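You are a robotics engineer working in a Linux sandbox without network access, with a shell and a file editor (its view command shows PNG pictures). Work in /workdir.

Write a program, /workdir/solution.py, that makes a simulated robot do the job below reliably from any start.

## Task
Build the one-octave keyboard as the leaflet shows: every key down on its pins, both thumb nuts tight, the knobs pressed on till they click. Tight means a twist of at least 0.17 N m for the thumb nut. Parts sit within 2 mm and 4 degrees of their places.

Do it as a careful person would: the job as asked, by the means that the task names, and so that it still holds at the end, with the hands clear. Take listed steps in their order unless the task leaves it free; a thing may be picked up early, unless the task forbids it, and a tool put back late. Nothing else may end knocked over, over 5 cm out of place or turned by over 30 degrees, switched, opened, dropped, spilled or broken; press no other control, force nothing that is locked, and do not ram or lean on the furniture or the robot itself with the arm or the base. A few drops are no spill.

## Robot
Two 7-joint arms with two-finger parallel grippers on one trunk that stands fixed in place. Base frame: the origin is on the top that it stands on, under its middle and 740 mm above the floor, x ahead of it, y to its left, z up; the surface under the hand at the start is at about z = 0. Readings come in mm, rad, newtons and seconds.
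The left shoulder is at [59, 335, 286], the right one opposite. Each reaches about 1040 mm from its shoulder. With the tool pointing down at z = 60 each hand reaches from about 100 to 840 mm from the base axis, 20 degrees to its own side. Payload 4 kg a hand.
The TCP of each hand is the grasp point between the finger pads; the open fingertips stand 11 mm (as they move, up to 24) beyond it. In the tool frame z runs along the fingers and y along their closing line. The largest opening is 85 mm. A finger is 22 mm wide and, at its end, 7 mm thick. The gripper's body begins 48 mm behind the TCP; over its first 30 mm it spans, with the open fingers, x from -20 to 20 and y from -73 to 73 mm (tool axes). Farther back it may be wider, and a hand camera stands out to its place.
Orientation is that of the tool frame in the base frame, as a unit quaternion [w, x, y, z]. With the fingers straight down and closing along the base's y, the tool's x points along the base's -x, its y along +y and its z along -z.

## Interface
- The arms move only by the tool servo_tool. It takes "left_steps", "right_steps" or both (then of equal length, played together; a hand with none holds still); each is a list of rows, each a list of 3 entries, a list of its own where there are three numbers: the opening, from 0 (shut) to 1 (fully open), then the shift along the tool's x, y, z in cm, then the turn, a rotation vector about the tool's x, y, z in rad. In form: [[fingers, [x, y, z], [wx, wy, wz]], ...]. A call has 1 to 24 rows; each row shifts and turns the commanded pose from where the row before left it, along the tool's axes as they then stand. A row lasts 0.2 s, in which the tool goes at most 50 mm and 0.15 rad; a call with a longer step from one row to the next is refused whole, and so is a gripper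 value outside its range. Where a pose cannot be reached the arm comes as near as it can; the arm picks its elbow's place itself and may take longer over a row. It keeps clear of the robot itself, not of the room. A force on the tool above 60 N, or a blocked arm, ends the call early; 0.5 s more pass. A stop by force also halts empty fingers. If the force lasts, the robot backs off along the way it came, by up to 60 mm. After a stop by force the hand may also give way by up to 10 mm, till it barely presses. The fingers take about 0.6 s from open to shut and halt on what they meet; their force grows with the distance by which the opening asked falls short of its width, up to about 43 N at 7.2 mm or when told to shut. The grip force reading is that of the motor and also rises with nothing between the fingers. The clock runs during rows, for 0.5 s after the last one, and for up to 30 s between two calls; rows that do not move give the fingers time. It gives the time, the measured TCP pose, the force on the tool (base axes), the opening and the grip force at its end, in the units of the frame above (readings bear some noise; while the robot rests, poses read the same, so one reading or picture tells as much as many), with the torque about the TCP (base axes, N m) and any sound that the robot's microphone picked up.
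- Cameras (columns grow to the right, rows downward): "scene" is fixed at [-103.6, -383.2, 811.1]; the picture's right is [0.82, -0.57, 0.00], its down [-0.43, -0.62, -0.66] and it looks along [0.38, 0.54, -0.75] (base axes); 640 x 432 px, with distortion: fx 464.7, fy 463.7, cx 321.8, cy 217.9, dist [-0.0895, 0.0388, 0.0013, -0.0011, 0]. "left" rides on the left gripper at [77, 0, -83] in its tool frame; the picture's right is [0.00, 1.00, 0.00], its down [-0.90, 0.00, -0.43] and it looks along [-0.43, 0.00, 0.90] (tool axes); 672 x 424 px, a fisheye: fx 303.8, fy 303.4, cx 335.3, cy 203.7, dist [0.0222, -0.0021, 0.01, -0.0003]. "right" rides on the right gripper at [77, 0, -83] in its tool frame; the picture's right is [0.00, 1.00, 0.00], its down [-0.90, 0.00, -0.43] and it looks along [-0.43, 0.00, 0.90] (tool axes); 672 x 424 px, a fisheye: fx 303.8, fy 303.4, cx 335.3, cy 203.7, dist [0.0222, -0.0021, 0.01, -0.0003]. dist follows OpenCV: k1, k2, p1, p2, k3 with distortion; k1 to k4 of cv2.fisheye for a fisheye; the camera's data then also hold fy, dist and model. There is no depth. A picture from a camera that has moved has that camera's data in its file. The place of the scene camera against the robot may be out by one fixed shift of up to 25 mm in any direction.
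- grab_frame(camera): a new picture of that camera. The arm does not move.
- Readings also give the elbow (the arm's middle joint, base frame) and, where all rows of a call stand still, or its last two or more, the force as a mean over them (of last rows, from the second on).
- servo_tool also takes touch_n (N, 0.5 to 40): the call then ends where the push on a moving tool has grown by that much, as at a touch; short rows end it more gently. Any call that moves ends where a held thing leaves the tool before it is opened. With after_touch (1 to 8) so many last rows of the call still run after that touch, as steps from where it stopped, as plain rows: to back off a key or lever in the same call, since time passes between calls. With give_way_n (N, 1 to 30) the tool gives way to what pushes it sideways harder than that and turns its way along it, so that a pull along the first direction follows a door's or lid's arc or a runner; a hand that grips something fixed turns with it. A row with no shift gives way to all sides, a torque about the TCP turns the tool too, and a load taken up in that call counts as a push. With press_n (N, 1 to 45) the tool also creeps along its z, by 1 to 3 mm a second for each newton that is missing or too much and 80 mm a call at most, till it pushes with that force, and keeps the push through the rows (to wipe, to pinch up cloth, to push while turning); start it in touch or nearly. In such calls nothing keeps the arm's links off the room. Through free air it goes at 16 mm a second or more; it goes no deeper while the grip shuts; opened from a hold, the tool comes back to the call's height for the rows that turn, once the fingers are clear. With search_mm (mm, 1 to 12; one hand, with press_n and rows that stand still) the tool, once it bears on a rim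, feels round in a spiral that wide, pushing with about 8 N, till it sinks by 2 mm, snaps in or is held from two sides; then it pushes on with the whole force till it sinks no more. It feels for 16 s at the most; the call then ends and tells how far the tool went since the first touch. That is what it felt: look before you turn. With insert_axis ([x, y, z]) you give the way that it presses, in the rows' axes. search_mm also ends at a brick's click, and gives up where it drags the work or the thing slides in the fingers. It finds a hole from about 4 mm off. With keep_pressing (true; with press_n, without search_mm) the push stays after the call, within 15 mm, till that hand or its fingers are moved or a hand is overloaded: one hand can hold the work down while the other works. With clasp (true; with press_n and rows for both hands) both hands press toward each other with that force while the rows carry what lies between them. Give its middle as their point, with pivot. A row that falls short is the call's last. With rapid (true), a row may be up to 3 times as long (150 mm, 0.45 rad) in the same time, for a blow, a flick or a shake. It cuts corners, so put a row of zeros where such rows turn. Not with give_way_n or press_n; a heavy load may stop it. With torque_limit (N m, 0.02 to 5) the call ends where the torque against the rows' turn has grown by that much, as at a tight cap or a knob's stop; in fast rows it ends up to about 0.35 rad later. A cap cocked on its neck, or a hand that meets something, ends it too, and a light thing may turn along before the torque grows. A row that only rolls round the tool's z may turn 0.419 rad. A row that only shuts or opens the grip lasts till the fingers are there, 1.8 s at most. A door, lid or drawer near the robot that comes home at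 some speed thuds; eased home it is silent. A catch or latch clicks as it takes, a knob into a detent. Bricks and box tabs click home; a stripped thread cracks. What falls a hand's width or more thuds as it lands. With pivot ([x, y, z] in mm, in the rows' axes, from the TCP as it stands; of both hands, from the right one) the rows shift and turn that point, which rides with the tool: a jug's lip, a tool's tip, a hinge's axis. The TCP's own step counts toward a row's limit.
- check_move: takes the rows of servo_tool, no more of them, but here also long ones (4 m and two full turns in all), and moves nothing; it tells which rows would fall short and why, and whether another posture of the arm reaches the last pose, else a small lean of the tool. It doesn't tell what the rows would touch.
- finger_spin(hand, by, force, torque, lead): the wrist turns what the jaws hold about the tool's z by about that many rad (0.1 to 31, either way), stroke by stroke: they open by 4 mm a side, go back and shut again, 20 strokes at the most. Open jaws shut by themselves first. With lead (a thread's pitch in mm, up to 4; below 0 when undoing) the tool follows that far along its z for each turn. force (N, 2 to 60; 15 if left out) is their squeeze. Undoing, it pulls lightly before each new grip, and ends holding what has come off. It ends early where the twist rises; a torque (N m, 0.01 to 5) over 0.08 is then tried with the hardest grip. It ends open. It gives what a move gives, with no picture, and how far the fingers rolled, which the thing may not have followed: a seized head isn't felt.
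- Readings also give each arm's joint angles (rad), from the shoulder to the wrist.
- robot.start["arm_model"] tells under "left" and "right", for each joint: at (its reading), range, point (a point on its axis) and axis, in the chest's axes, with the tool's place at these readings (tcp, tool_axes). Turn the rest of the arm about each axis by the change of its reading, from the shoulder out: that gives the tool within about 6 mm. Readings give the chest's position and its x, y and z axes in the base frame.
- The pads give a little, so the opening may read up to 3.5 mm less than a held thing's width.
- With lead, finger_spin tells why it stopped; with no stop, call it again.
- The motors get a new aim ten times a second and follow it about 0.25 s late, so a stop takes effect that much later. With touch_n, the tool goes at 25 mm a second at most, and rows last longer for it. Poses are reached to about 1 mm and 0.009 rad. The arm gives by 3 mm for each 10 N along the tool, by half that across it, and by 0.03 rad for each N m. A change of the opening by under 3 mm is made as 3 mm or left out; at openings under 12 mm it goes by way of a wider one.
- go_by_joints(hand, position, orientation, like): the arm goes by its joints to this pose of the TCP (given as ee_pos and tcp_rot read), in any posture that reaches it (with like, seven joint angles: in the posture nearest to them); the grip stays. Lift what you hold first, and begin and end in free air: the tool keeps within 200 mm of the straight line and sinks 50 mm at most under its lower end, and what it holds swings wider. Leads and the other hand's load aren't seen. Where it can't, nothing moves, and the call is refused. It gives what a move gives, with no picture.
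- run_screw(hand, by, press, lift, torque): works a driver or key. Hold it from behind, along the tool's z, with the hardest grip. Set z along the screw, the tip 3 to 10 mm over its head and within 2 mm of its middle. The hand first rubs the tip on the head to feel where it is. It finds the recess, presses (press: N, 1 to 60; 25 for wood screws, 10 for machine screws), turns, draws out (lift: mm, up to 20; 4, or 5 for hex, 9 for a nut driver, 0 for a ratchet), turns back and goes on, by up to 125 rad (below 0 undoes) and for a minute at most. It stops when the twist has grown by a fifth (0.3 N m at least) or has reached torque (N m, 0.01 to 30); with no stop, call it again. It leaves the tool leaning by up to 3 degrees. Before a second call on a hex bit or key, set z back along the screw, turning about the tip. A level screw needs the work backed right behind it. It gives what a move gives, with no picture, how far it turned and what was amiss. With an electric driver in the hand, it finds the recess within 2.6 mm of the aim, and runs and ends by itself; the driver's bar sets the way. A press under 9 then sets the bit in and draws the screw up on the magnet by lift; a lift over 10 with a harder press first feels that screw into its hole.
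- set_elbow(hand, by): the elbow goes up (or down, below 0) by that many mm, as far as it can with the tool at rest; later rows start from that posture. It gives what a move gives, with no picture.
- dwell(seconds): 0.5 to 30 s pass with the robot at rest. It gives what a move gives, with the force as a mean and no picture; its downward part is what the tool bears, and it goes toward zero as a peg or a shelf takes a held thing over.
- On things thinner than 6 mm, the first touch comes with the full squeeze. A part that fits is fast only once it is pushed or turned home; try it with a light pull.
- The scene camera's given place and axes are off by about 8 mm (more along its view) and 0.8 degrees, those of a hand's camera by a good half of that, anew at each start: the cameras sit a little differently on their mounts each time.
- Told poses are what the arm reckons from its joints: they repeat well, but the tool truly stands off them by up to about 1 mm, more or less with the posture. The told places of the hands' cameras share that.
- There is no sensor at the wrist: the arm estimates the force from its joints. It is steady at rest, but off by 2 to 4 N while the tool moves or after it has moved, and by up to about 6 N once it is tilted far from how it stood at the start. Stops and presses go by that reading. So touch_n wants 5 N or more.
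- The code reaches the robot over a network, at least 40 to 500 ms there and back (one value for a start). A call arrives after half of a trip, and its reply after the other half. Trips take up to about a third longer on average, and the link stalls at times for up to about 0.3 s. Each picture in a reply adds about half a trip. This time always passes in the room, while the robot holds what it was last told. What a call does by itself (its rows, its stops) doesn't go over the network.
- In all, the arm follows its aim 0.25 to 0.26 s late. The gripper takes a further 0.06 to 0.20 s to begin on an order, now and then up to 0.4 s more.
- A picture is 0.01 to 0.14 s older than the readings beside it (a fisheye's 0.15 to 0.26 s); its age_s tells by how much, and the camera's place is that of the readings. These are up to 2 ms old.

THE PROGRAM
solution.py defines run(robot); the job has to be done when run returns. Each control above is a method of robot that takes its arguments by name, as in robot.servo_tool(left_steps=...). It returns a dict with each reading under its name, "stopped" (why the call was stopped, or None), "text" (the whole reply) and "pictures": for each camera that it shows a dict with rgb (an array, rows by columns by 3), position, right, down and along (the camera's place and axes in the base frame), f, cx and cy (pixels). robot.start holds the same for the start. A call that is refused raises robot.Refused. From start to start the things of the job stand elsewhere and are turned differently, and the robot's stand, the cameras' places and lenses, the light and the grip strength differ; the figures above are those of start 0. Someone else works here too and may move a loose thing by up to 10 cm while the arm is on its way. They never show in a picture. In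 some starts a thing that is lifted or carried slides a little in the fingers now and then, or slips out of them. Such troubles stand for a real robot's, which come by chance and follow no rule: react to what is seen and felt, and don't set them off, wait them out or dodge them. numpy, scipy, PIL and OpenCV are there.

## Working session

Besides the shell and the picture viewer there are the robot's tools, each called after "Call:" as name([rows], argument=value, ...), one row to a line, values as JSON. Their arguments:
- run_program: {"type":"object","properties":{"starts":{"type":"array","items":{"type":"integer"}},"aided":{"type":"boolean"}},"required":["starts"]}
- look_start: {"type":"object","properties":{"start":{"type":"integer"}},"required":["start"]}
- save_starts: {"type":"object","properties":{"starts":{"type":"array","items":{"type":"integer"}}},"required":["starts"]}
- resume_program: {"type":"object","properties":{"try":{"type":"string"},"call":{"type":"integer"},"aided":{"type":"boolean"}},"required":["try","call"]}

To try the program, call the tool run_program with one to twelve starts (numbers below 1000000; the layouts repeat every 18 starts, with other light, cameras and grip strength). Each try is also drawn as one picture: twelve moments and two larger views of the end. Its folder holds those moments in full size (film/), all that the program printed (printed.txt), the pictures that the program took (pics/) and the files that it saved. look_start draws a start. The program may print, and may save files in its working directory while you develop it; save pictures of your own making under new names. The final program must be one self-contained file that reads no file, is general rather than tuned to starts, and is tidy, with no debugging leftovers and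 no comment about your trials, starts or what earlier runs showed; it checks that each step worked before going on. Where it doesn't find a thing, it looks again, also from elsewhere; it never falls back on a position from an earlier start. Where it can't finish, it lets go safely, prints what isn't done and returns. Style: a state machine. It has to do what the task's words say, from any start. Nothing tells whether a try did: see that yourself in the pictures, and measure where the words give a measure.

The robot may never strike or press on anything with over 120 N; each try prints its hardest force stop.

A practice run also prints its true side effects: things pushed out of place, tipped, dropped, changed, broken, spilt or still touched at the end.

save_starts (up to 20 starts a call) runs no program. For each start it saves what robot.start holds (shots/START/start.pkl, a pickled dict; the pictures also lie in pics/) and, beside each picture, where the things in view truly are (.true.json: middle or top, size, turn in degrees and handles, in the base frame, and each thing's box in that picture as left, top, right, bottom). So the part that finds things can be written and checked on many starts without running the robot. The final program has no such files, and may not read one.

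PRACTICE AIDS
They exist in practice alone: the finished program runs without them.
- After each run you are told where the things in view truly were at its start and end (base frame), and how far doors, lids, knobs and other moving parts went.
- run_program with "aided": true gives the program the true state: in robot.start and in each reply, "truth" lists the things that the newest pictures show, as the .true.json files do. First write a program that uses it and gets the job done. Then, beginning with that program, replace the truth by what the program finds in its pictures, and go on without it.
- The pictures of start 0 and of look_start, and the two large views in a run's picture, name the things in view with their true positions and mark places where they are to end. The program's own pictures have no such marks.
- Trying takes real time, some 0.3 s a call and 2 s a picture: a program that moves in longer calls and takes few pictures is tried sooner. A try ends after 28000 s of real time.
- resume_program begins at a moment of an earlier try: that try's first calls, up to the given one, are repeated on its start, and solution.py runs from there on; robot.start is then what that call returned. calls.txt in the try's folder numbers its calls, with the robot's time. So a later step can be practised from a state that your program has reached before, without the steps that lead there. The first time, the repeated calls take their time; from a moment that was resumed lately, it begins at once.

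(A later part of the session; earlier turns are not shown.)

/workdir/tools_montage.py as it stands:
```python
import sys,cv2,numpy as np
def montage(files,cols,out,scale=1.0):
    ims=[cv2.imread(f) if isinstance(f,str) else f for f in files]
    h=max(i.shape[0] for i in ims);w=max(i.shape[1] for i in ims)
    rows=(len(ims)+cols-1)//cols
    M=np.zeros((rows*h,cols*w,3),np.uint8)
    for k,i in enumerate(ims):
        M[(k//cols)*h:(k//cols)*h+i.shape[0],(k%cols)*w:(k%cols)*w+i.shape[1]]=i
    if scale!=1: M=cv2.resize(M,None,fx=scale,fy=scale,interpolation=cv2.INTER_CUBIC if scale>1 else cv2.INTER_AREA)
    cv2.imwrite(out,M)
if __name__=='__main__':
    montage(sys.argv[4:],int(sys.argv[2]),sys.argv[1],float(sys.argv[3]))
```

Call:
run_program(starts=[0], aided=true)

```text
start 0: the program ran to its end; ended at 32 s after 30 calls; force stops 0; side effects: none; picture: runs/002_start0/film.png
truly, at the start (base frame, mm): keyboard case middle [330.0, 80.0, 30.0], turned -90.0 degrees; white piano key middle [313.0, -132.0, 8.0], turned -95.0 degrees; white piano key middle [148.0, 150.0, 8.0], turned 83.0 degrees; white piano key middle [252.0, 407.0, 8.0], turned -103.0 degrees; white piano key middle [340.0, -255.0, 8.0], turned -88.0 degrees; white piano key middle [191.0, -133.0, 8.0], turned 8.0 degrees; white piano key middle [268.0, 335.0, 8.0], turned -95.0 degrees; white piano key middle [337.0, -195.0, 8.0], turned -87.0 degrees; white piano key middle [197.0, 259.0, 8.0], turned -117.0 degrees; black piano key middle [539.0, 406.0, 14.0], turned 96.0 degrees; black piano key middle [347.0, 256.0, 14.0], turned -118.0 degrees; black piano key middle [473.0, 219.0, 14.0], turned -109.0 degrees; black piano key middle [451.0, 325.0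, 14.0], turned -102.0 degrees; black piano key middle [397.0, 460.0, 14.0], turned -166.0 degrees; top panel middle [468.0, 55.0, 16.0], turned -94.0 degrees; thumb nut middle [436.0, -260.0, 7.0], turned 3.0 degrees
truly, at the end (base frame, mm): keyboard case middle [330.0, 80.0, 30.0], turned -90.0 degrees; white piano key middle [313.0, -132.0, 8.0], turned -95.0 degrees; white piano key middle [148.0, 150.0, 8.0], turned 83.0 degrees; white piano key middle [252.0, 407.0, 8.0], turned -103.0 degrees; white piano key middle [340.0, -255.0, 8.0], turned -88.0 degrees; white piano key middle [191.0, -133.0, 8.0], turned 8.0 degrees; white piano key middle [268.0, 335.0, 8.0], turned -95.0 degrees; white piano key middle [337.0, -195.0, 8.0], turned -87.0 degrees; white piano key middle [197.0, 259.0, 8.0], turned -117.0 degrees; black piano key middle [539.0, 406.0, 14.0], turned 96.0 degrees; black piano key middle [347.0, 256.0, 14.0], turned -118.0 degrees; black piano key middle [473.0, 219.0, 14.0], turned -109.0 degrees; black piano key middle [451.0, 325.0, 14.0], turned -102.0 degrees; black piano key middle [397.0, 460.0, 14.0], turned -166.0 degrees; top panel middle [468.0, 55.0, 16.0], turned -94.0 degrees; thumb nut middle [436.0, -260.0, 7.0], turned 3.0 degrees
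300.4]
left_tcp_rot: [0.0, 0.001, 1.0, 0.0]
left_contact_force: [-0.5, 0.1, -0.4]
left_wrist_torque: [0.13, -0.16, 0.03]
left_finger_gap: 85.2
left_grip_force: 0.1
left_joint angles: [-1.578, 0.314, -1.581, 1.845, 0.325, 1.314, 3.053]
left_elbow: [47.0, 454.1, 687.9]
right_ee_pos: [501.0, 29.9, 278.2]
right_tcp_rot: [0.17, 0.0, 0.985, -0.003]
right_contact_force: [0.2, -0.2, 1.3]
right_wrist_torque: [0.08, -0.01, 0.01]
right_finger_gap: 85.2
right_grip_force: 0.1
right_joint angles: [0.51, 0.531, -0.515, 1.37, 0.586, 1.152, 2.0]
right_elbow: [246.9, -232.9, 650.1]
right joints allow a turn about the tool's z of: [6.283, -1.222]
chest position: [-0.0, 0.2, 285.9]
chest axes: [[1.0, 0.0, 0.0], [0.0, 1.0, 0.0], [0.0, 0.0, 1.0]]
right go [535.4 110.  218.8] -> [536.  109.7 218.8] [0.0009 0.0003 0.0039] None clock 6.1 real 3.54 []
look leaf1 real 2.57
right go [535.4 -40.  218.8] -> [535.5 -38.4 218. ] [0.0009 0.0003 0.0039] None clock 8.4 real 3.26 []
look leaf2 real 1.89
right go [535.4  30.  158.8] -> [535.5  29.5 159.4] [-0.0015  0.0003  0.0024] None clock 10.5 real 3.01 []
look leaf3 real 1.79
right go [363.8  80.  191.9] -> [363.3  80.2 191.8] [ 0.0033  0.0028 -0.0054] None clock 13.5 real 3.62 []
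look case0 real 2.70
right go [363.8  80.   81.9] -> [363.5  80.2  81.6] [ 0.0033  0.0028 -0.0054] None clock 14.8 real 2.03 []
look case1 real 2.04
right go [327.  80. 107.] -> [327.1  79.5 106.3] [ 0.002  0.006 -0.004] None clock 16.6 real 2.33 []
look case2 real 1.92
right go [327.  20.  77.] -> [327.6  19.7  76.5] [-0.002  0.006 -0.006] None clock 17.7 real 1.76 []
look case3 real 1.87
right go [503.8  55.   81.9] -> [504.1  54.8  82. ] [-0.0059  0.0008 -0.0013] None clock 19.7 real 2.79 []
look panel real 2.40
right go [ 363.8 -190.    81.9] -> [ 363.4 -191.    82.5] [-0.0063 -0.0035  0.0006] None clock 21.9 real 3.38 []
look keysR real 1.85
right go [ 363.8 -190.   311.9] -> [ 363.4 -190.   312.3] [-0.002  -0.0074 -0.0004] None clock 23.9 real 2.20 []
look keysRhigh real 1.86
right go [ 350. -300.  300.] -> [ 350.4 -298.8  299.7] [0.002 0.    0.004] None clock 26.2 real 2.33 []
left go [463.8 300.   81.9] -> [462.9 300.3  81.3] [-0.0035 -0.0016 -0.0028] None clock 28.5 real 3.59 []
look black real 1.62
left go [283.8 300.   81.9] -> [283.5 300.5  82.1] [ 0.0024 -0.0012 -0.0015] None clock 30.3 real 2.14 []
look keysL real 1.63
left go [363.8 300.  311.9] -> [363.1 299.9 311.9] [ 0.0063 -0.0016 -0.0006] None clock 32.2 real 1.68 []
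look keysLhigh real 2.14
```

```bash
cd /workdir; ls runs/002_start0 runs/002_start0/pics; head -60 runs/002_start0/printed.txt | cut -c1-400; cat runs/002_start0/calls.txt | cut -c1-200|head; cd runs/002_start0; python3 ../../tools_montage.py ../../tmp/a.png 2 1.5 leaf0.png leaf1.png leaf2.png leaf3.png
```

```text
runs/002_start0:
black.pkl
black.png
calls.txt
case0.pkl
case0.png
case1.pkl
case1.png
case2.pkl
case2.png
case3.pkl
case3.png
film
film.png
keysL.pkl
keysL.png
keysLhigh.pkl
keysLhigh.png
keysR.pkl
keysR.png
keysRhigh.pkl
keysRhigh.png
leaf0.pkl
leaf0.png
leaf1.pkl
leaf1.png
leaf2.pkl
leaf2.png
leaf3.pkl
leaf3.png
panel.pkl
panel.png
pics
printed.txt
solution.py

runs/002_start0/pics:
000_left.json
000_left.png
000_right.json
000_right.png
000_scene.json
000_scene.png
003_right.json
003_right.png
006_right.json
006_right.png
008_right.json
008_right.png
010_right.json
010_right.png
013_right.json
013_right.png
015_right.json
015_right.png
017_right.json
017_right.png
019_right.json
019_right.png
022_right.json
022_right.png
024_right.json
024_right.png
026_right.json
026_right.png
030_left.json
030_left.png
032_left.json
032_left.png
035_left.json
035_left.png
left go [350. 420. 300.] -> [349.8 420.6 300.6] [ 0.004 -0.002  0.   ] None clock 2.6 real 4.16 []
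clock: 2.6
left_ee_pos: [349.8, 420.6, 300.6]
left_tcp_rot: [0.001, 0.001, 1.0, -0.002]
left_contact_force: [-0.6, 0.2, -0.8]
left_wrist_torque: [0.15, -0.13, 0.01]
left_finger_gap: 85.2
left_grip_force: 0.1
left_joint angles: [-1.587, 0.318, -1.588, 1.845, 0.325, 1.312, 3.056]
left_elbow: [46.0, 454.8, 688.0]
right_ee_pos: [444.5, -119.1, 329.5]
right_tcp_rot: [0.0, 0.001, 1.0, 0.0]
right_contact_force: [0.4, 0.1, 0.1]
right_wrist_torque: [-0.02, 0.05, 0.01]
right_finger_gap: 85.2
right_grip_force: 0.0
right_joint angles: [0.086, 0.372, -0.613, 1.398, 0.211, 1.438, 2.445]
right_elbow: [208.9, -324.0, 679.0]
left joints allow a turn about the tool's z of: [1.047, -6.283]
chest position: [-0.0, 0.2, 285.9]
chest axes: [[1.0, 0.0, 0.0], [0.0, 1.0, 0.0], [0.0, 0.0, 1.0]]
dict_keys(['stopped', 'text', 'clock', 'left_ee_pos', 'left_tcp_rot', 'left_contact_force', 'left_wrist_torque', 'left_finger_gap', 'left_grip_force', 'left_joint angles', 'left_elbow', 'right_ee_pos', 'right_tcp_rot', 'right_contact_force', 'right_wrist_torque', 'right_finger_gap', 'right_grip_force', 'right_joint angles', 'right_elbow', "left joints allow a turn about the tool's z of", 'chest po
right go [500.8  30.  278.4] -> [501.   29.9 278.2] [ 0.0059  0.0082 -0.001 ] None clock 4.0 real 2.60 []
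look leaf0 real 2.17
clock: 4.0
left_ee_pos: [349.9, 420.1, 300.4]
left_tcp_rot: [0.0, 0.001, 1.0, 0.0]
left_contact_force: [-0.5, 0.1, -0.4]
left_wrist_torque: [0.13, -0.16, 0.03]
left_finger_gap: 85.2
left_grip_force: 0.1
left_joint angles: [-1.578, 0.314, -1.581, 1.845, 0.325, 1.314, 3.053]
left_elbow: [47.0, 454.1, 687.9]
right_ee_pos: [501.0, 29.9, 278.2]
right_tcp_rot: [0.17, 0.0, 0.985, -0.003]
right_contact_force: [0.2, -0.2, 1.3]
right_wrist_torque: [0.08, -0.01, 0.01]
right_finger_gap: 85.2
right_grip_force: 0.1
right_joint angles: [0.51, 0.531, -0.515, 1.37, 0.586, 1.152, 2.0]
right_elbow: [246.9, -232.9, 650.1]
right joints allow a turn about the tool's z of: [6.283, -1.222]
chest position: [-0.0, 0.2, 285.9]
chest axes: [[1.0, 0.0, 0.0], [0.0, 1.0, 0.0], [0.0, 0.0, 1.0]]
right go [535.4 110.  218.8] -> [536.  109.7 218.8] [0.0009 0.0003 0.0039] None clock 6.1 real 3.54 []
look leaf1 real 2.57
right go [535.4 -40.  218.8] -> [535.5 -38.4 218. ] [0.0009 0.0003 0.0039] None clock 8.4 real 3.26 []
look leaf2 real 1.89
right go [535.4  30.  158.8] -> [535.5  29.5 159.4] [-0.0015  0.0003  0.0024] None clock 10.5 real 3.01 []
look leaf3 real 1.79
right go [363.8  80.  191.9] -> [363.3  80.2 191.8] [ 0.0033  0.0028 -0.0054] None clock 13.5 real 3.62 []
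look case0 real 2.70
right go [363.8  80.   81.9] -> [363.5  80.2  81.6] [ 0.0033  0.0028 -0.0054] None clock 14.8 real 2.03 []
look case1 real 2.04
right go [327.  80. 107.] -> [327.1  79.5 106.3] [ 0.002  0.006 -0.004] None clock 16.6 real 2.33 []
look case2 real 1.92
right go [327.  20.  77.] -> [327.6  19.7  76.5] [-0.002  0.006 -0.006] None clock 17.7 real 1.76 []
look case3 real 1.87
right go [503.8  55.   81.9] -> [504.1  54.8  82. ] [-0.0059  0.0008 -0.0013] None clock 19.7 real 2.79 []
look panel real 2.40
1 2.6 s servo_tool
2 4.0 s servo_tool
3 4.1 s grab_frame
4 6.1 s servo_tool
5 6.2 s grab_frame
6 8.4 s servo_tool
7 8.5 s grab_frame
8 10.5 s servo_tool
9 10.6 s grab_frame
10 13.5 s servo_tool
```

View /workdir/runs/002_start0/film.png

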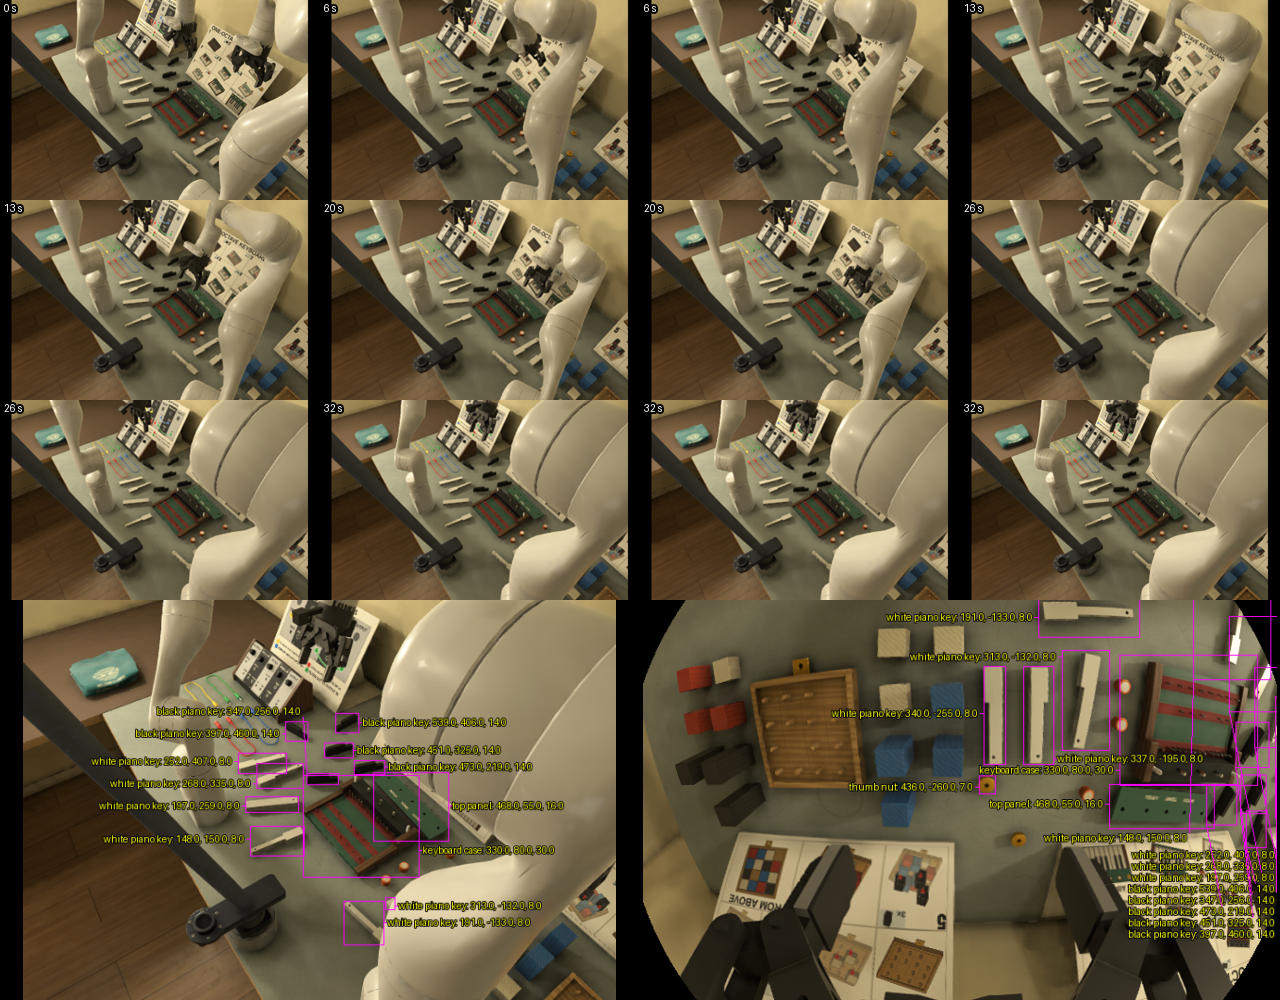

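```bash
cd /workdir/runs/002_start0; python3 - <<'E'
import cv2,sys
sys.path.insert(0,'/workdir')
from tools_montage import montage
montage([cv2.imread(f'leaf{i}.png')[::-1,::-1] for i in range(4)],2,'/workdir/tmp/a.png',1.5)
montage([cv2.imread(f'case{i}.png')[::-1,::-1] for i in range(4)],2,'/workdir/tmp/b.png',1.5)
montage([cv2.imread(f'{i}.png')[::-1,::-1] for i in ['panel','keysR','black','keysL','keysRhigh','keysLhigh']],2,'/workdir/tmp/c.png',1.4)
E
```

```text
(no output)
```

View /workdir/tmp/a.png

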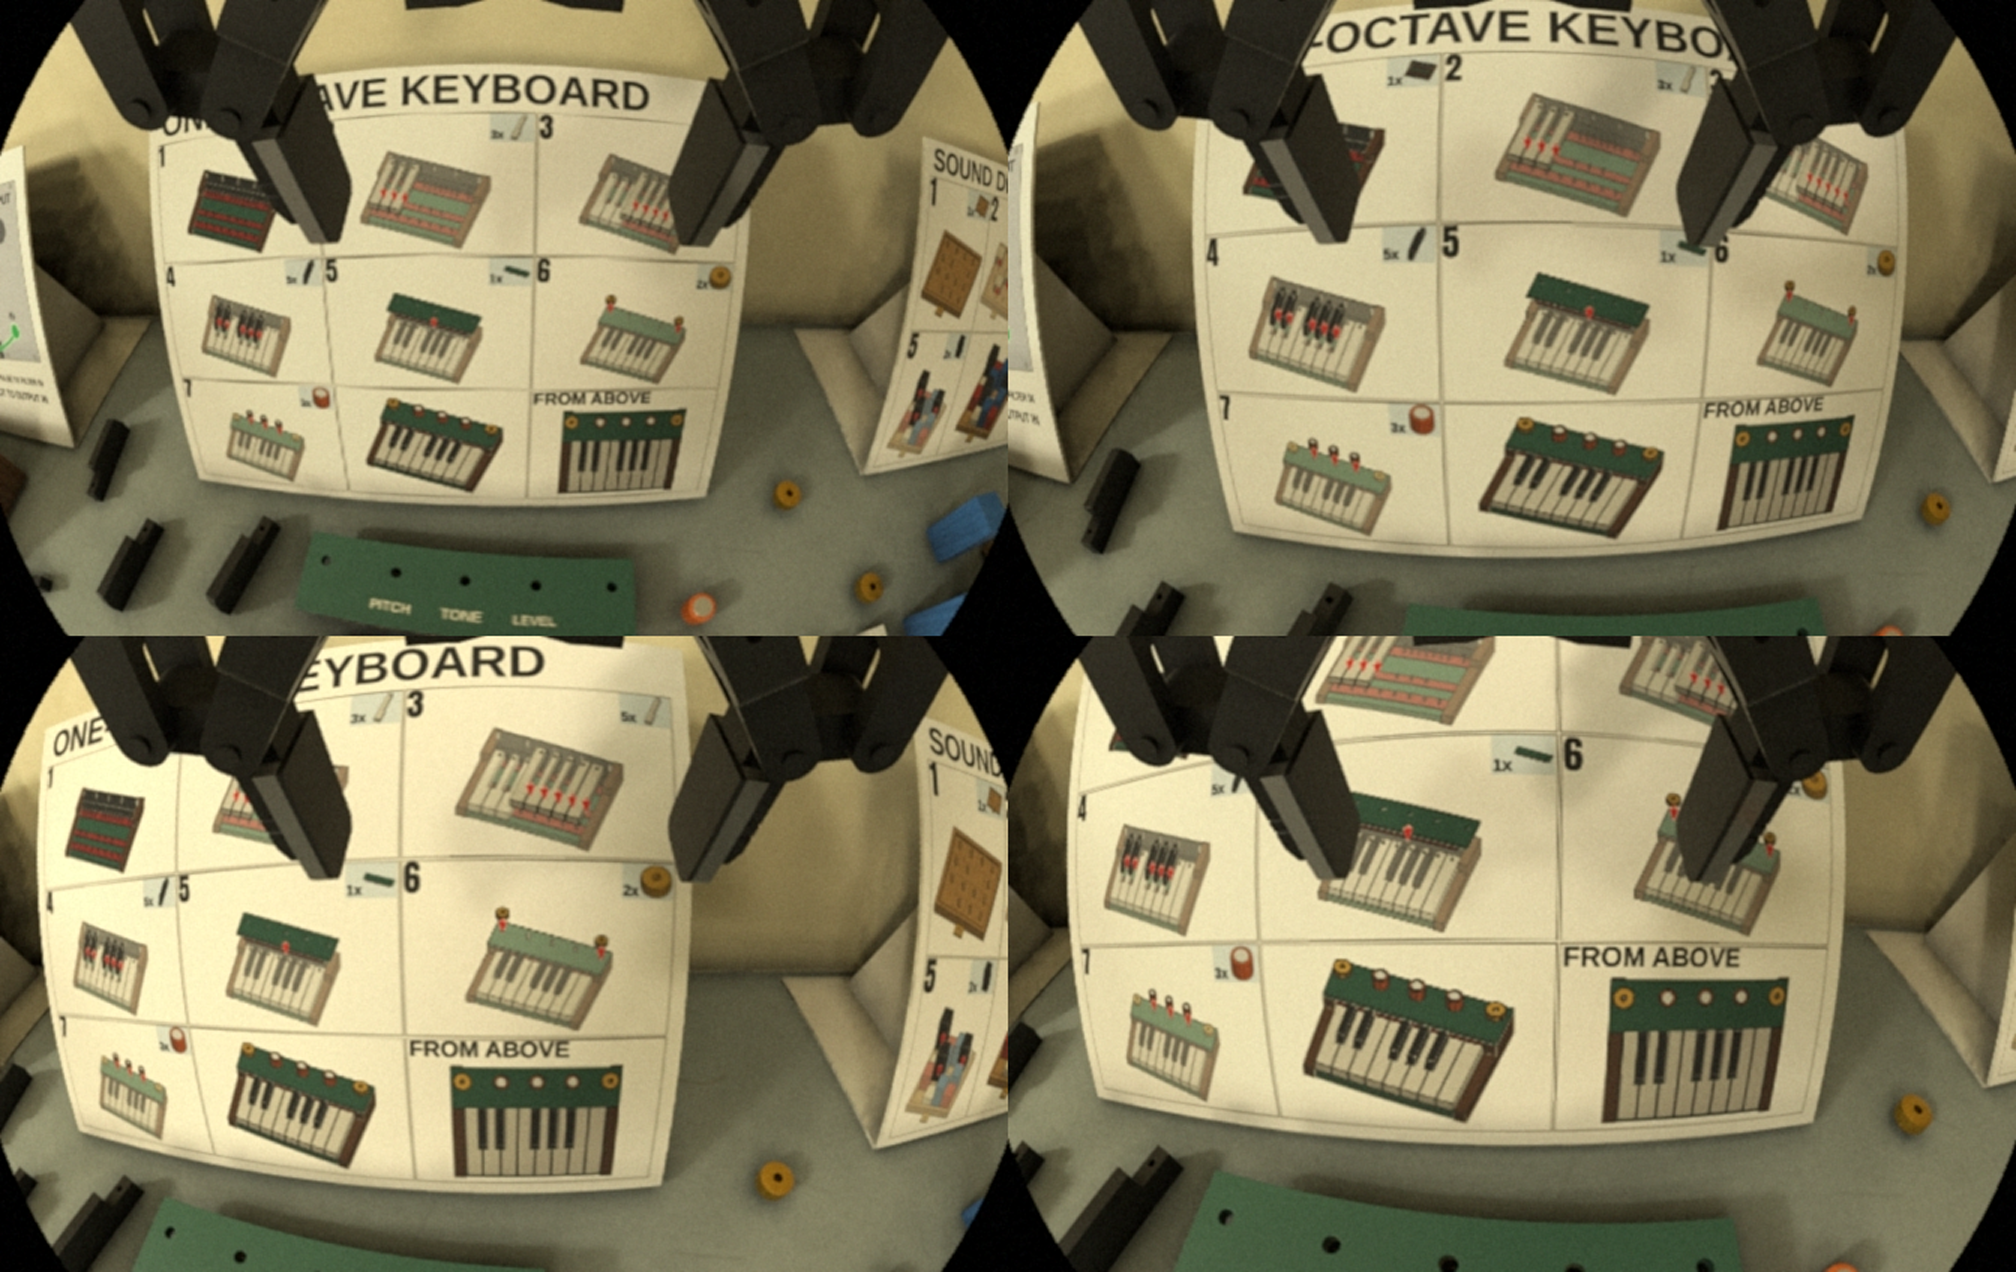

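View /workdir/tmp/b.png

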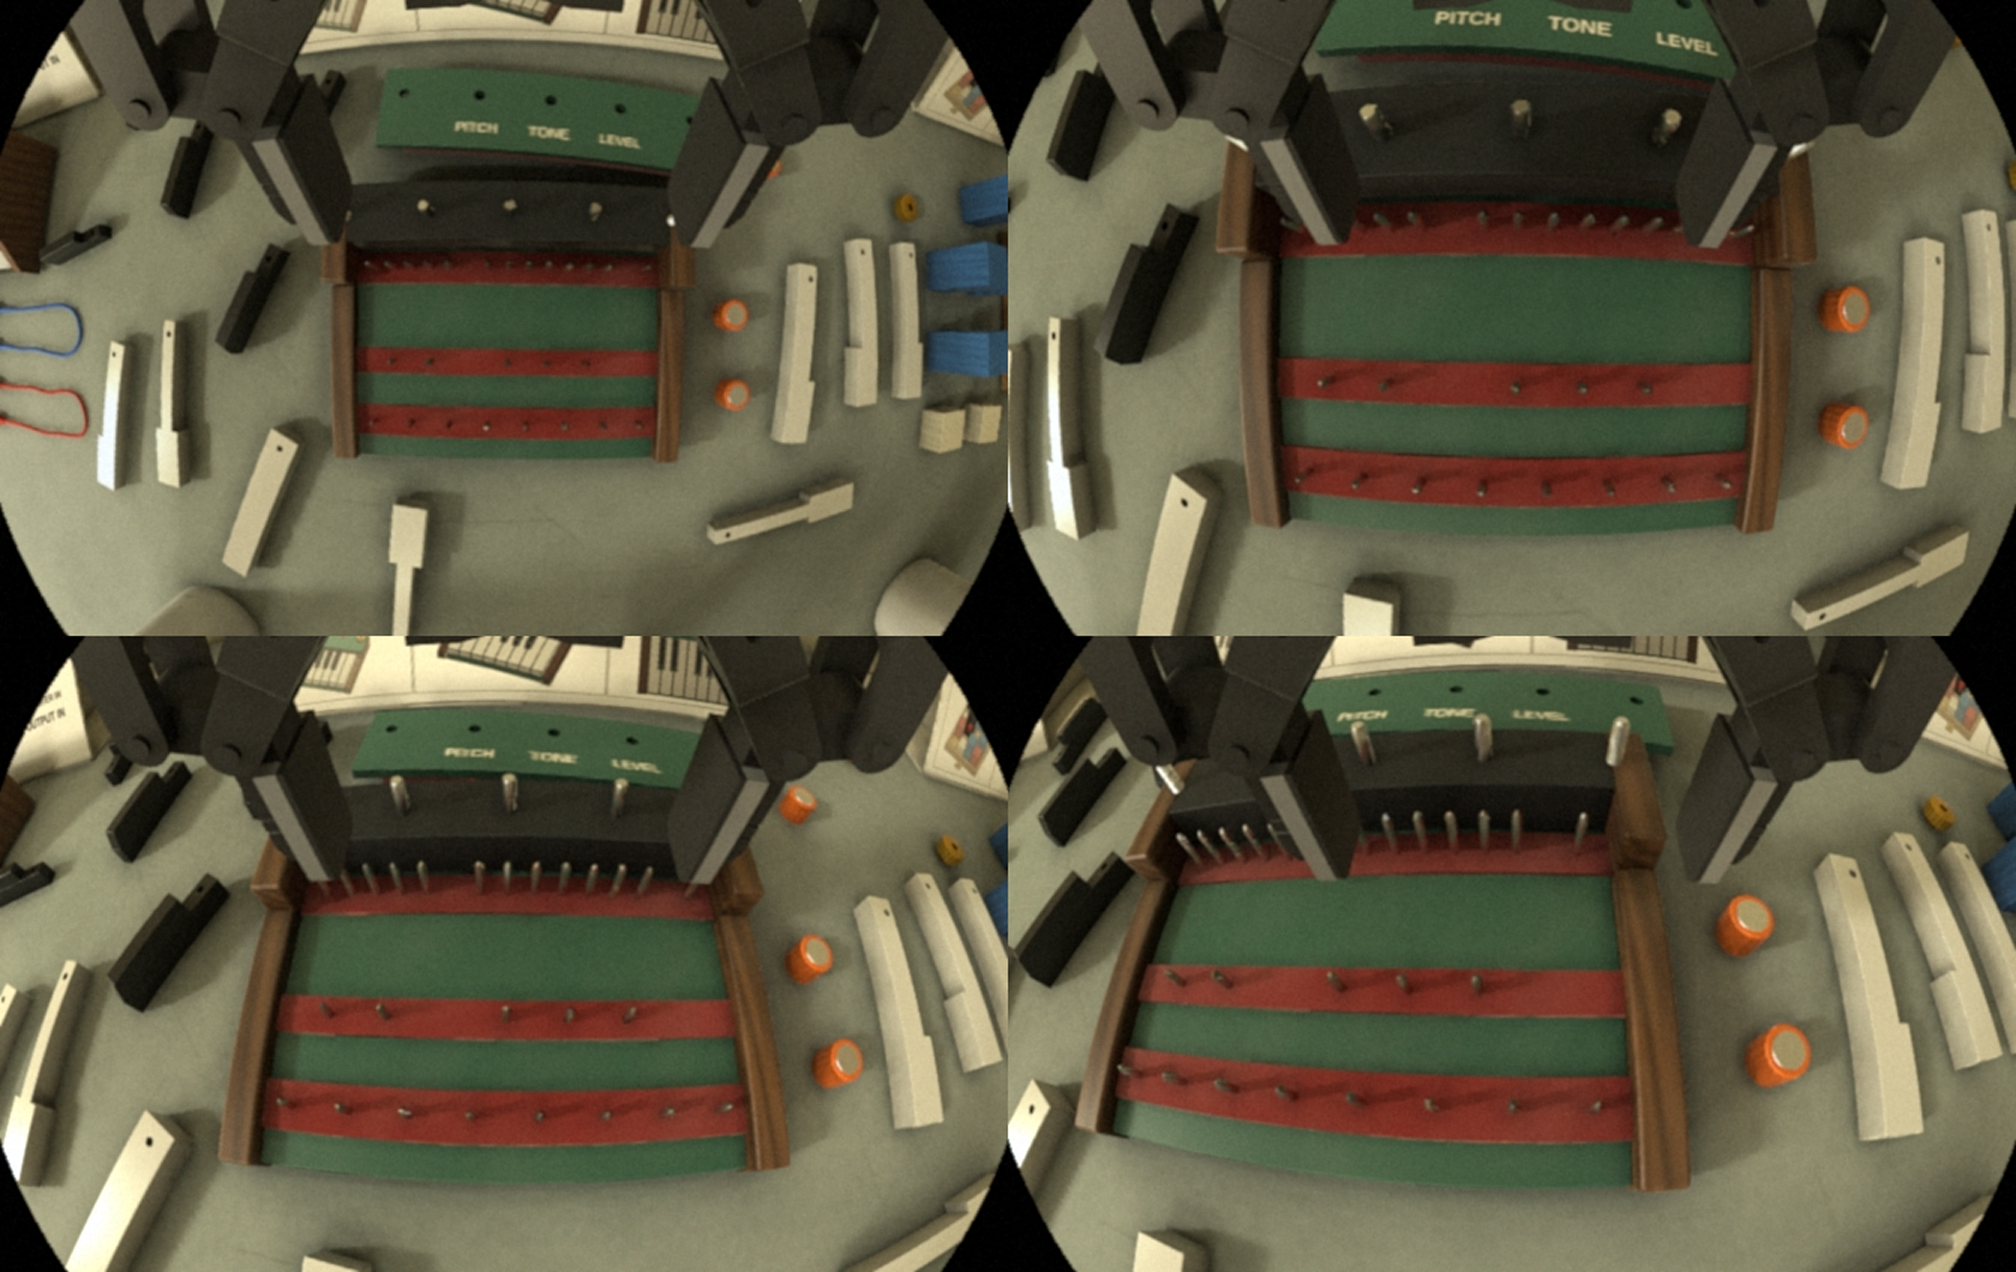

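View /workdir/tmp/c.png

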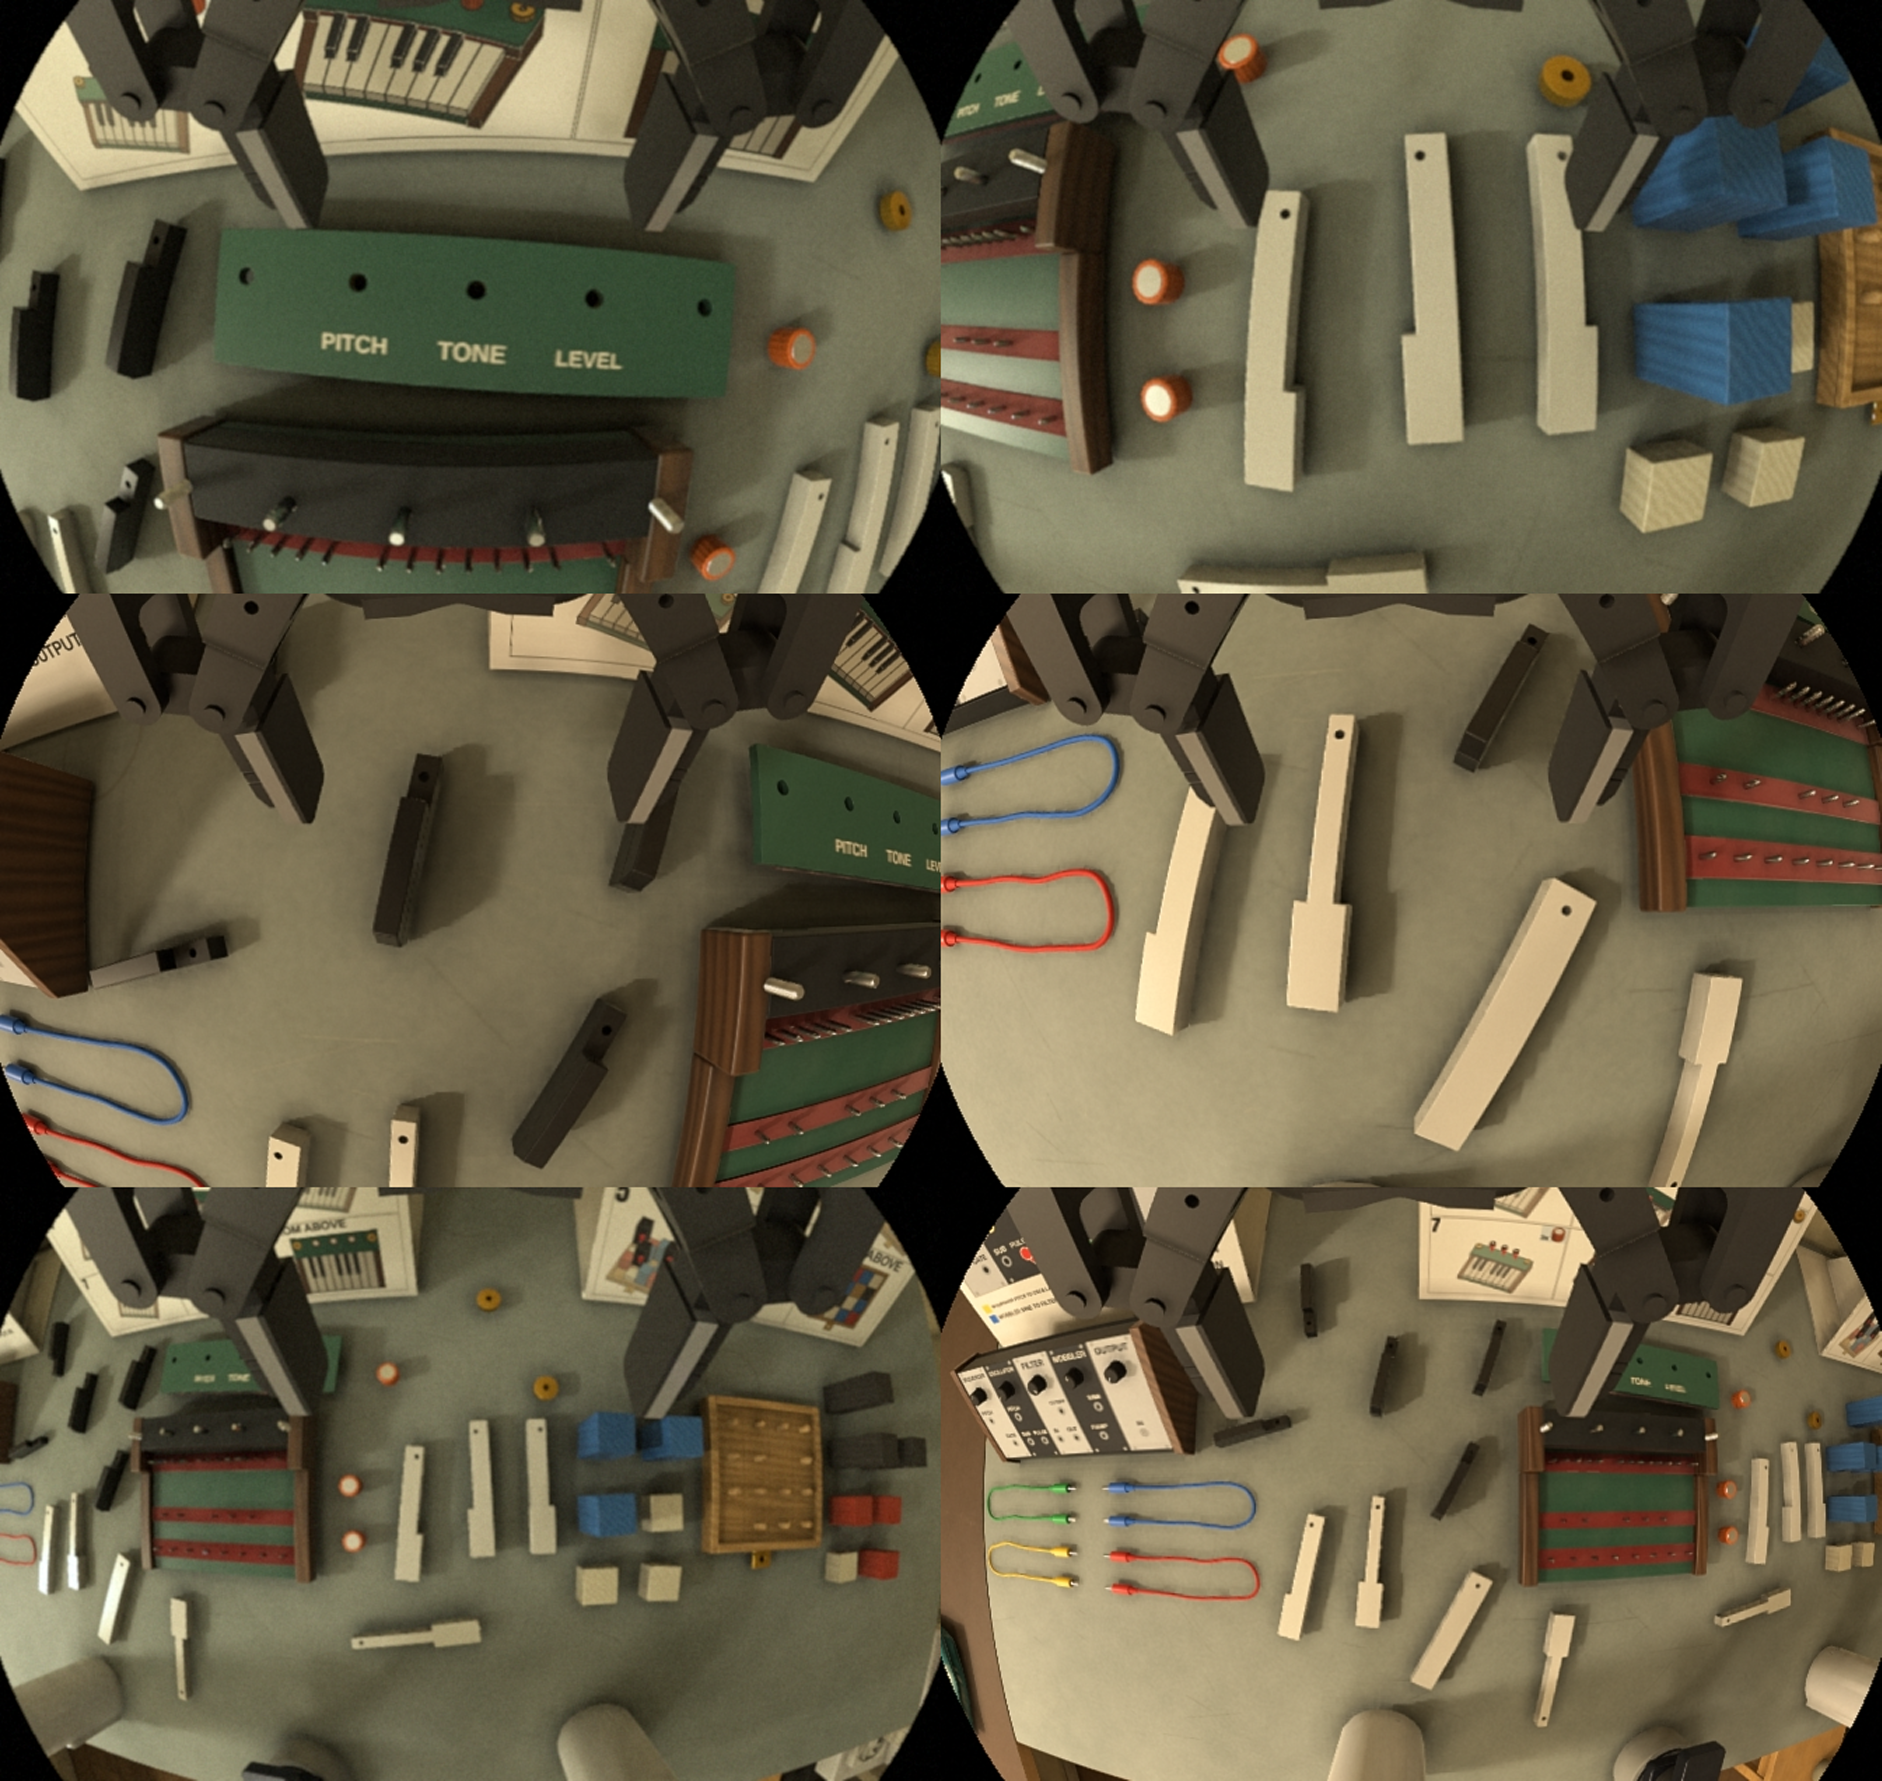

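```bash
cd /workdir
cat > dev/cam.py <<'E'
import numpy as np, cv2, pickle, math
from scipy.spatial.transform import Rotation as Rot
from scipy.optimize import least_squares
class View:
    def __init__(s,pic,d=np.zeros(6)):
        s.rgb=pic['rgb']; s.f=np.array([pic['f'],pic['fy']]); s.c=np.array([pic['cx'],pic['cy']]); s.k=np.array(pic['dist'])
        M=np.array([pic['right'],pic['down'],pic['along']]).T
        u,_,vt=np.linalg.svd(M); s.R0=u@vt; s.p0=np.array(pic['position'],float); s.set(d)
    def set(s,d):
        s.R=s.R0@Rot.from_rotvec(d[3:]).as_matrix(); s.p=s.p0+s.R0@d[:3]
    def proj(s,P):
        Q=(np.asarray(P,float)-s.p)@s.R
        r=np.hypot(Q[...,0],Q[...,1]); t=np.arctan2(r,Q[...,2]); t2=t*t; k=s.k
        td=t*(1+t2*(k[0]+t2*(k[1]+t2*(k[2]+t2*k[3]))))
        return Q[...,:2]*(td/np.maximum(r,1e-9))[...,None]*s.f+s.c
    def ray(s,uv):
        q=(np.asarray(uv,float)-s.c)/s.f; td=np.linalg.norm(q,axis=-1); t=td.copy(); k=s.k
        for _ in range(8):
            t2=t*t; t=td/(1+t2*(k[0]+t2*(k[1]+t2*(k[2]+t2*k[3]))))
        d=np.concatenate([q*(np.sin(t)/np.maximum(td,1e-9))[...,None],np.cos(t)[...,None]],-1)
        return d@s.R.T
    def onz(s,uv,z):
        d=s.ray(uv); return s.p+d*((z-s.p[2])/d[...,2])[...,None]
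    def plane(s,o,ex,ey,nx,ny,res):
        X,Y=np.meshgrid(np.arange(nx)*res,np.arange(ny)*res)
        P=np.array(o)+X[...,None]*np.array(ex)+Y[...,None]*np.array(ey)
        uv=s.proj(P).astype(np.float32)
        return cv2.remap(s.rgb,uv[...,0],uv[...,1],cv2.INTER_CUBIC)
def load(f):
    r=pickle.load(open(f,'rb')); return list(r['pictures'].values())[0]
def tri(views,uvs):
    A=np.zeros((3,3));b=np.zeros(3)
    for v,uv in zip(views,uvs):
        d=v.ray(np.array(uv,float));M=np.eye(3)-np.outer(d,d);A+=M;b+=M@v.p
    return np.linalg.solve(A,b)
E
cat > tmp/ba.py <<'E'
import sys; sys.path.insert(0,'/workdir/dev')
from cam import *
D='/workdir/runs/002_start0/'
names=['leaf0','leaf1','leaf2','leaf3','case0','case1','case2','case3','panel','keysR','keysRhigh']
V=[View(load(D+n+'.pkl')) for n in names]
sift=cv2.SIFT_create(contrastThreshold=0.015,enable_precise_upscale=True)
F=[sift.detectAndCompute(cv2.cvtColor(v.rgb,cv2.COLOR_RGB2GRAY),None) for v in V]
pairs=[]
for i in range(len(V)):
  for j in range(i):
    m=cv2.BFMatcher().knnMatch(F[i][1],F[j][1],k=2)
    m=[a for a,b in m if a.distance<0.75*b.distance]
    a=np.array([F[i][0][x.queryIdx].pt for x in m]);b=np.array([F[j][0][x.trainIdx].pt for x in m])
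    ok=np.linalg.norm(a-b,axis=1)>6
    pairs.append((i,j,a[ok],b[ok]))
def res(x,per=False):
    for k,v in enumerate(V): v.set(x[:6]+(x[6+6*k:12+6*k] if per else 0))
    out=[]
    for i,j,a,b in pairs:
        if len(a)==0: continue
        da=V[i].ray(a);db=V[j].ray(b);t=V[j].p-V[i].p;t/=np.linalg.norm(t)
        na=np.cross(t,da);nb=np.cross(t,db)
        out.append(304*np.sum(na*db,1)/np.sqrt((na**2).sum(1)+(nb**2).sum(1)))
    return np.concatenate(out)
x=np.zeros(6);print(len(res(x)),np.median(abs(res(x))))
for fs in(2,0.5): x=least_squares(lambda x:np.r_[res(x),x[:3]/5,x[3:]/0.01],x,loss='cauchy',f_scale=fs,x_scale=[1,1,1,.003,.003,.003]).x
print(x,np.median(abs(res(x))))
sg=np.tile([.4,.4,.4,.001,.001,.001],len(V))
y=least_squares(lambda x:np.r_[res(x,True)/0.3,x[:3]/5,x[3:6]/0.01,x[6:]/sg],np.r_[x,np.zeros(6*len(V))],loss='cauchy',f_scale=1.5,x_scale=np.r_[[1,1,1,.003,.003,.003],sg]).x
np.set_printoptions(precision=4,suppress=True)
print(y.reshape(-1,6),np.median(abs(res(y,True))))
np.save('/workdir/tmp/ba.npy',y)
E
python3 tmp/ba.py
```

```text
5472 13.515987489496311
[ 1.44158893e+02  9.68294459e-01  4.27742471e+00  8.33797810e-04
 -3.24448331e-03 -7.98969949e-03] 12.897627472154838
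[[ 0.6663  0.4457  6.65    0.0062  0.0023 -0.0078]
 [-0.3368  0.5112  0.6097  0.0013 -0.0042 -0.0008]
 [ 0.3739 -0.338  -0.2097 -0.0014 -0.0002 -0.0008]
 [-0.8853  0.4762  0.0699  0.0005  0.0004 -0.    ]
 [ 0.0853 -0.1198 -0.1524  0.0005  0.     -0.0003]
 [ 0.0583 -0.7689 -0.1959 -0.0034 -0.0002 -0.0006]
 [ 0.0917 -0.4062 -0.0798  0.0005  0.0004 -0.0006]
 [-0.1214 -0.0592  0.0359 -0.0003 -0.0008  0.001 ]
 [ 0.1887 -0.2809  0.0039 -0.      0.003   0.001 ]
 [-0.5306  0.7143 -0.4638 -0.0003 -0.0006  0.0003]
 [-0.016   0.2977  1.5924  0.0003  0.0004  0.0001]
 [ 0.5198  3.1158  0.4841 -0.0003  0.0003  0.001 ]] 12.942400891354662
```

```bash
cd /workdir; python3 - <<'E'
import re
s=open('tmp/ba.py').read()
s=s.replace("    pairs.append((i,j,a[ok],b[ok]))","""    a,b=a[ok],b[ok]
    if len(a)==0: continue
    keep=[]
    for p,q in zip(a,b):
        P=tri([V[i],V[j]],[p,q]); keep.append(-15<P[2]<350 and np.linalg.norm(V[i].proj(P)-p)<6 and np.linalg.norm(V[j].proj(P)-q)<6)
    keep=np.array(keep)
    if keep.sum()>3: pairs.append((i,j,a[keep],b[keep])); print(names[i],names[j],keep.sum(),end='; ')""")
open('tmp/ba.py','w').write(s)
E
python3 tmp/ba.py
```

```text
leaf1 leaf0 275; leaf2 leaf0 317; leaf2 leaf1 176; leaf3 leaf0 155; leaf3 leaf1 210; leaf3 leaf2 246; case0 leaf0 31; case0 leaf1 10; case0 leaf2 8; case0 leaf3 5; case1 leaf0 9; case1 case0 62; case2 leaf0 16; case2 leaf1 12; case2 leaf2 11; case2 leaf3 12; case2 case0 58; case2 case1 44; case3 leaf0 4; case3 leaf3 4; case3 case0 21; case3 case1 23; case3 case2 71; panel leaf0 28; panel leaf1 20; panel leaf2 14; panel leaf3 44; panel case0 18; panel case1 32; panel case2 7; panel case3 9; keysR case0 4; keysR case3 4; keysRhigh leaf0 29; keysRhigh leaf1 14; keysRhigh leaf2 37; keysRhigh leaf3 23; keysRhigh case0 42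; keysRhigh case1 16; keysRhigh case2 15; keysRhigh case3 8; keysRhigh panel 10; keysRhigh keysR 13; 2167 0.8421121777259016
[ 1.47512564e+02  1.16948119e+00  4.25707660e+00  4.61268919e-04
 -4.15584035e-03 -7.71059312e-03] 0.445219442677989
[[ 0.3351  0.5388  5.3989  0.0053  0.0015 -0.0071]
 [-0.2708  0.3312  1.0161  0.0019 -0.0041 -0.0005]
 [-0.1405 -0.3784 -0.1756 -0.0019  0.0002 -0.0005]
 [-0.4209  0.1811  0.0266 -0.0004  0.0004  0.0002]
 [ 0.1058 -0.0606 -0.2835 -0.0006  0.0002 -0.    ]
 [ 0.2898 -0.2703 -0.1765  0.0003 -0.0003 -0.0004]
 [ 0.4929 -0.9047  0.0007  0.0002 -0.0009 -0.0003]
 [-0.1199  0.113   0.1486 -0.     -0.0008  0.0003]
 [ 0.3764 -0.1044  0.1361  0.0002  0.0024 -0.    ]
 [-0.5125  0.3546 -0.5704  0.0033  0.      0.0007]
 [ 0.0779 -0.0778  1.4452  0.0001 -0.      0.0002]
 [ 0.0767  0.264   3.2683 -0.0059  0.0037  0.0003]] 0.2051063989382818
```

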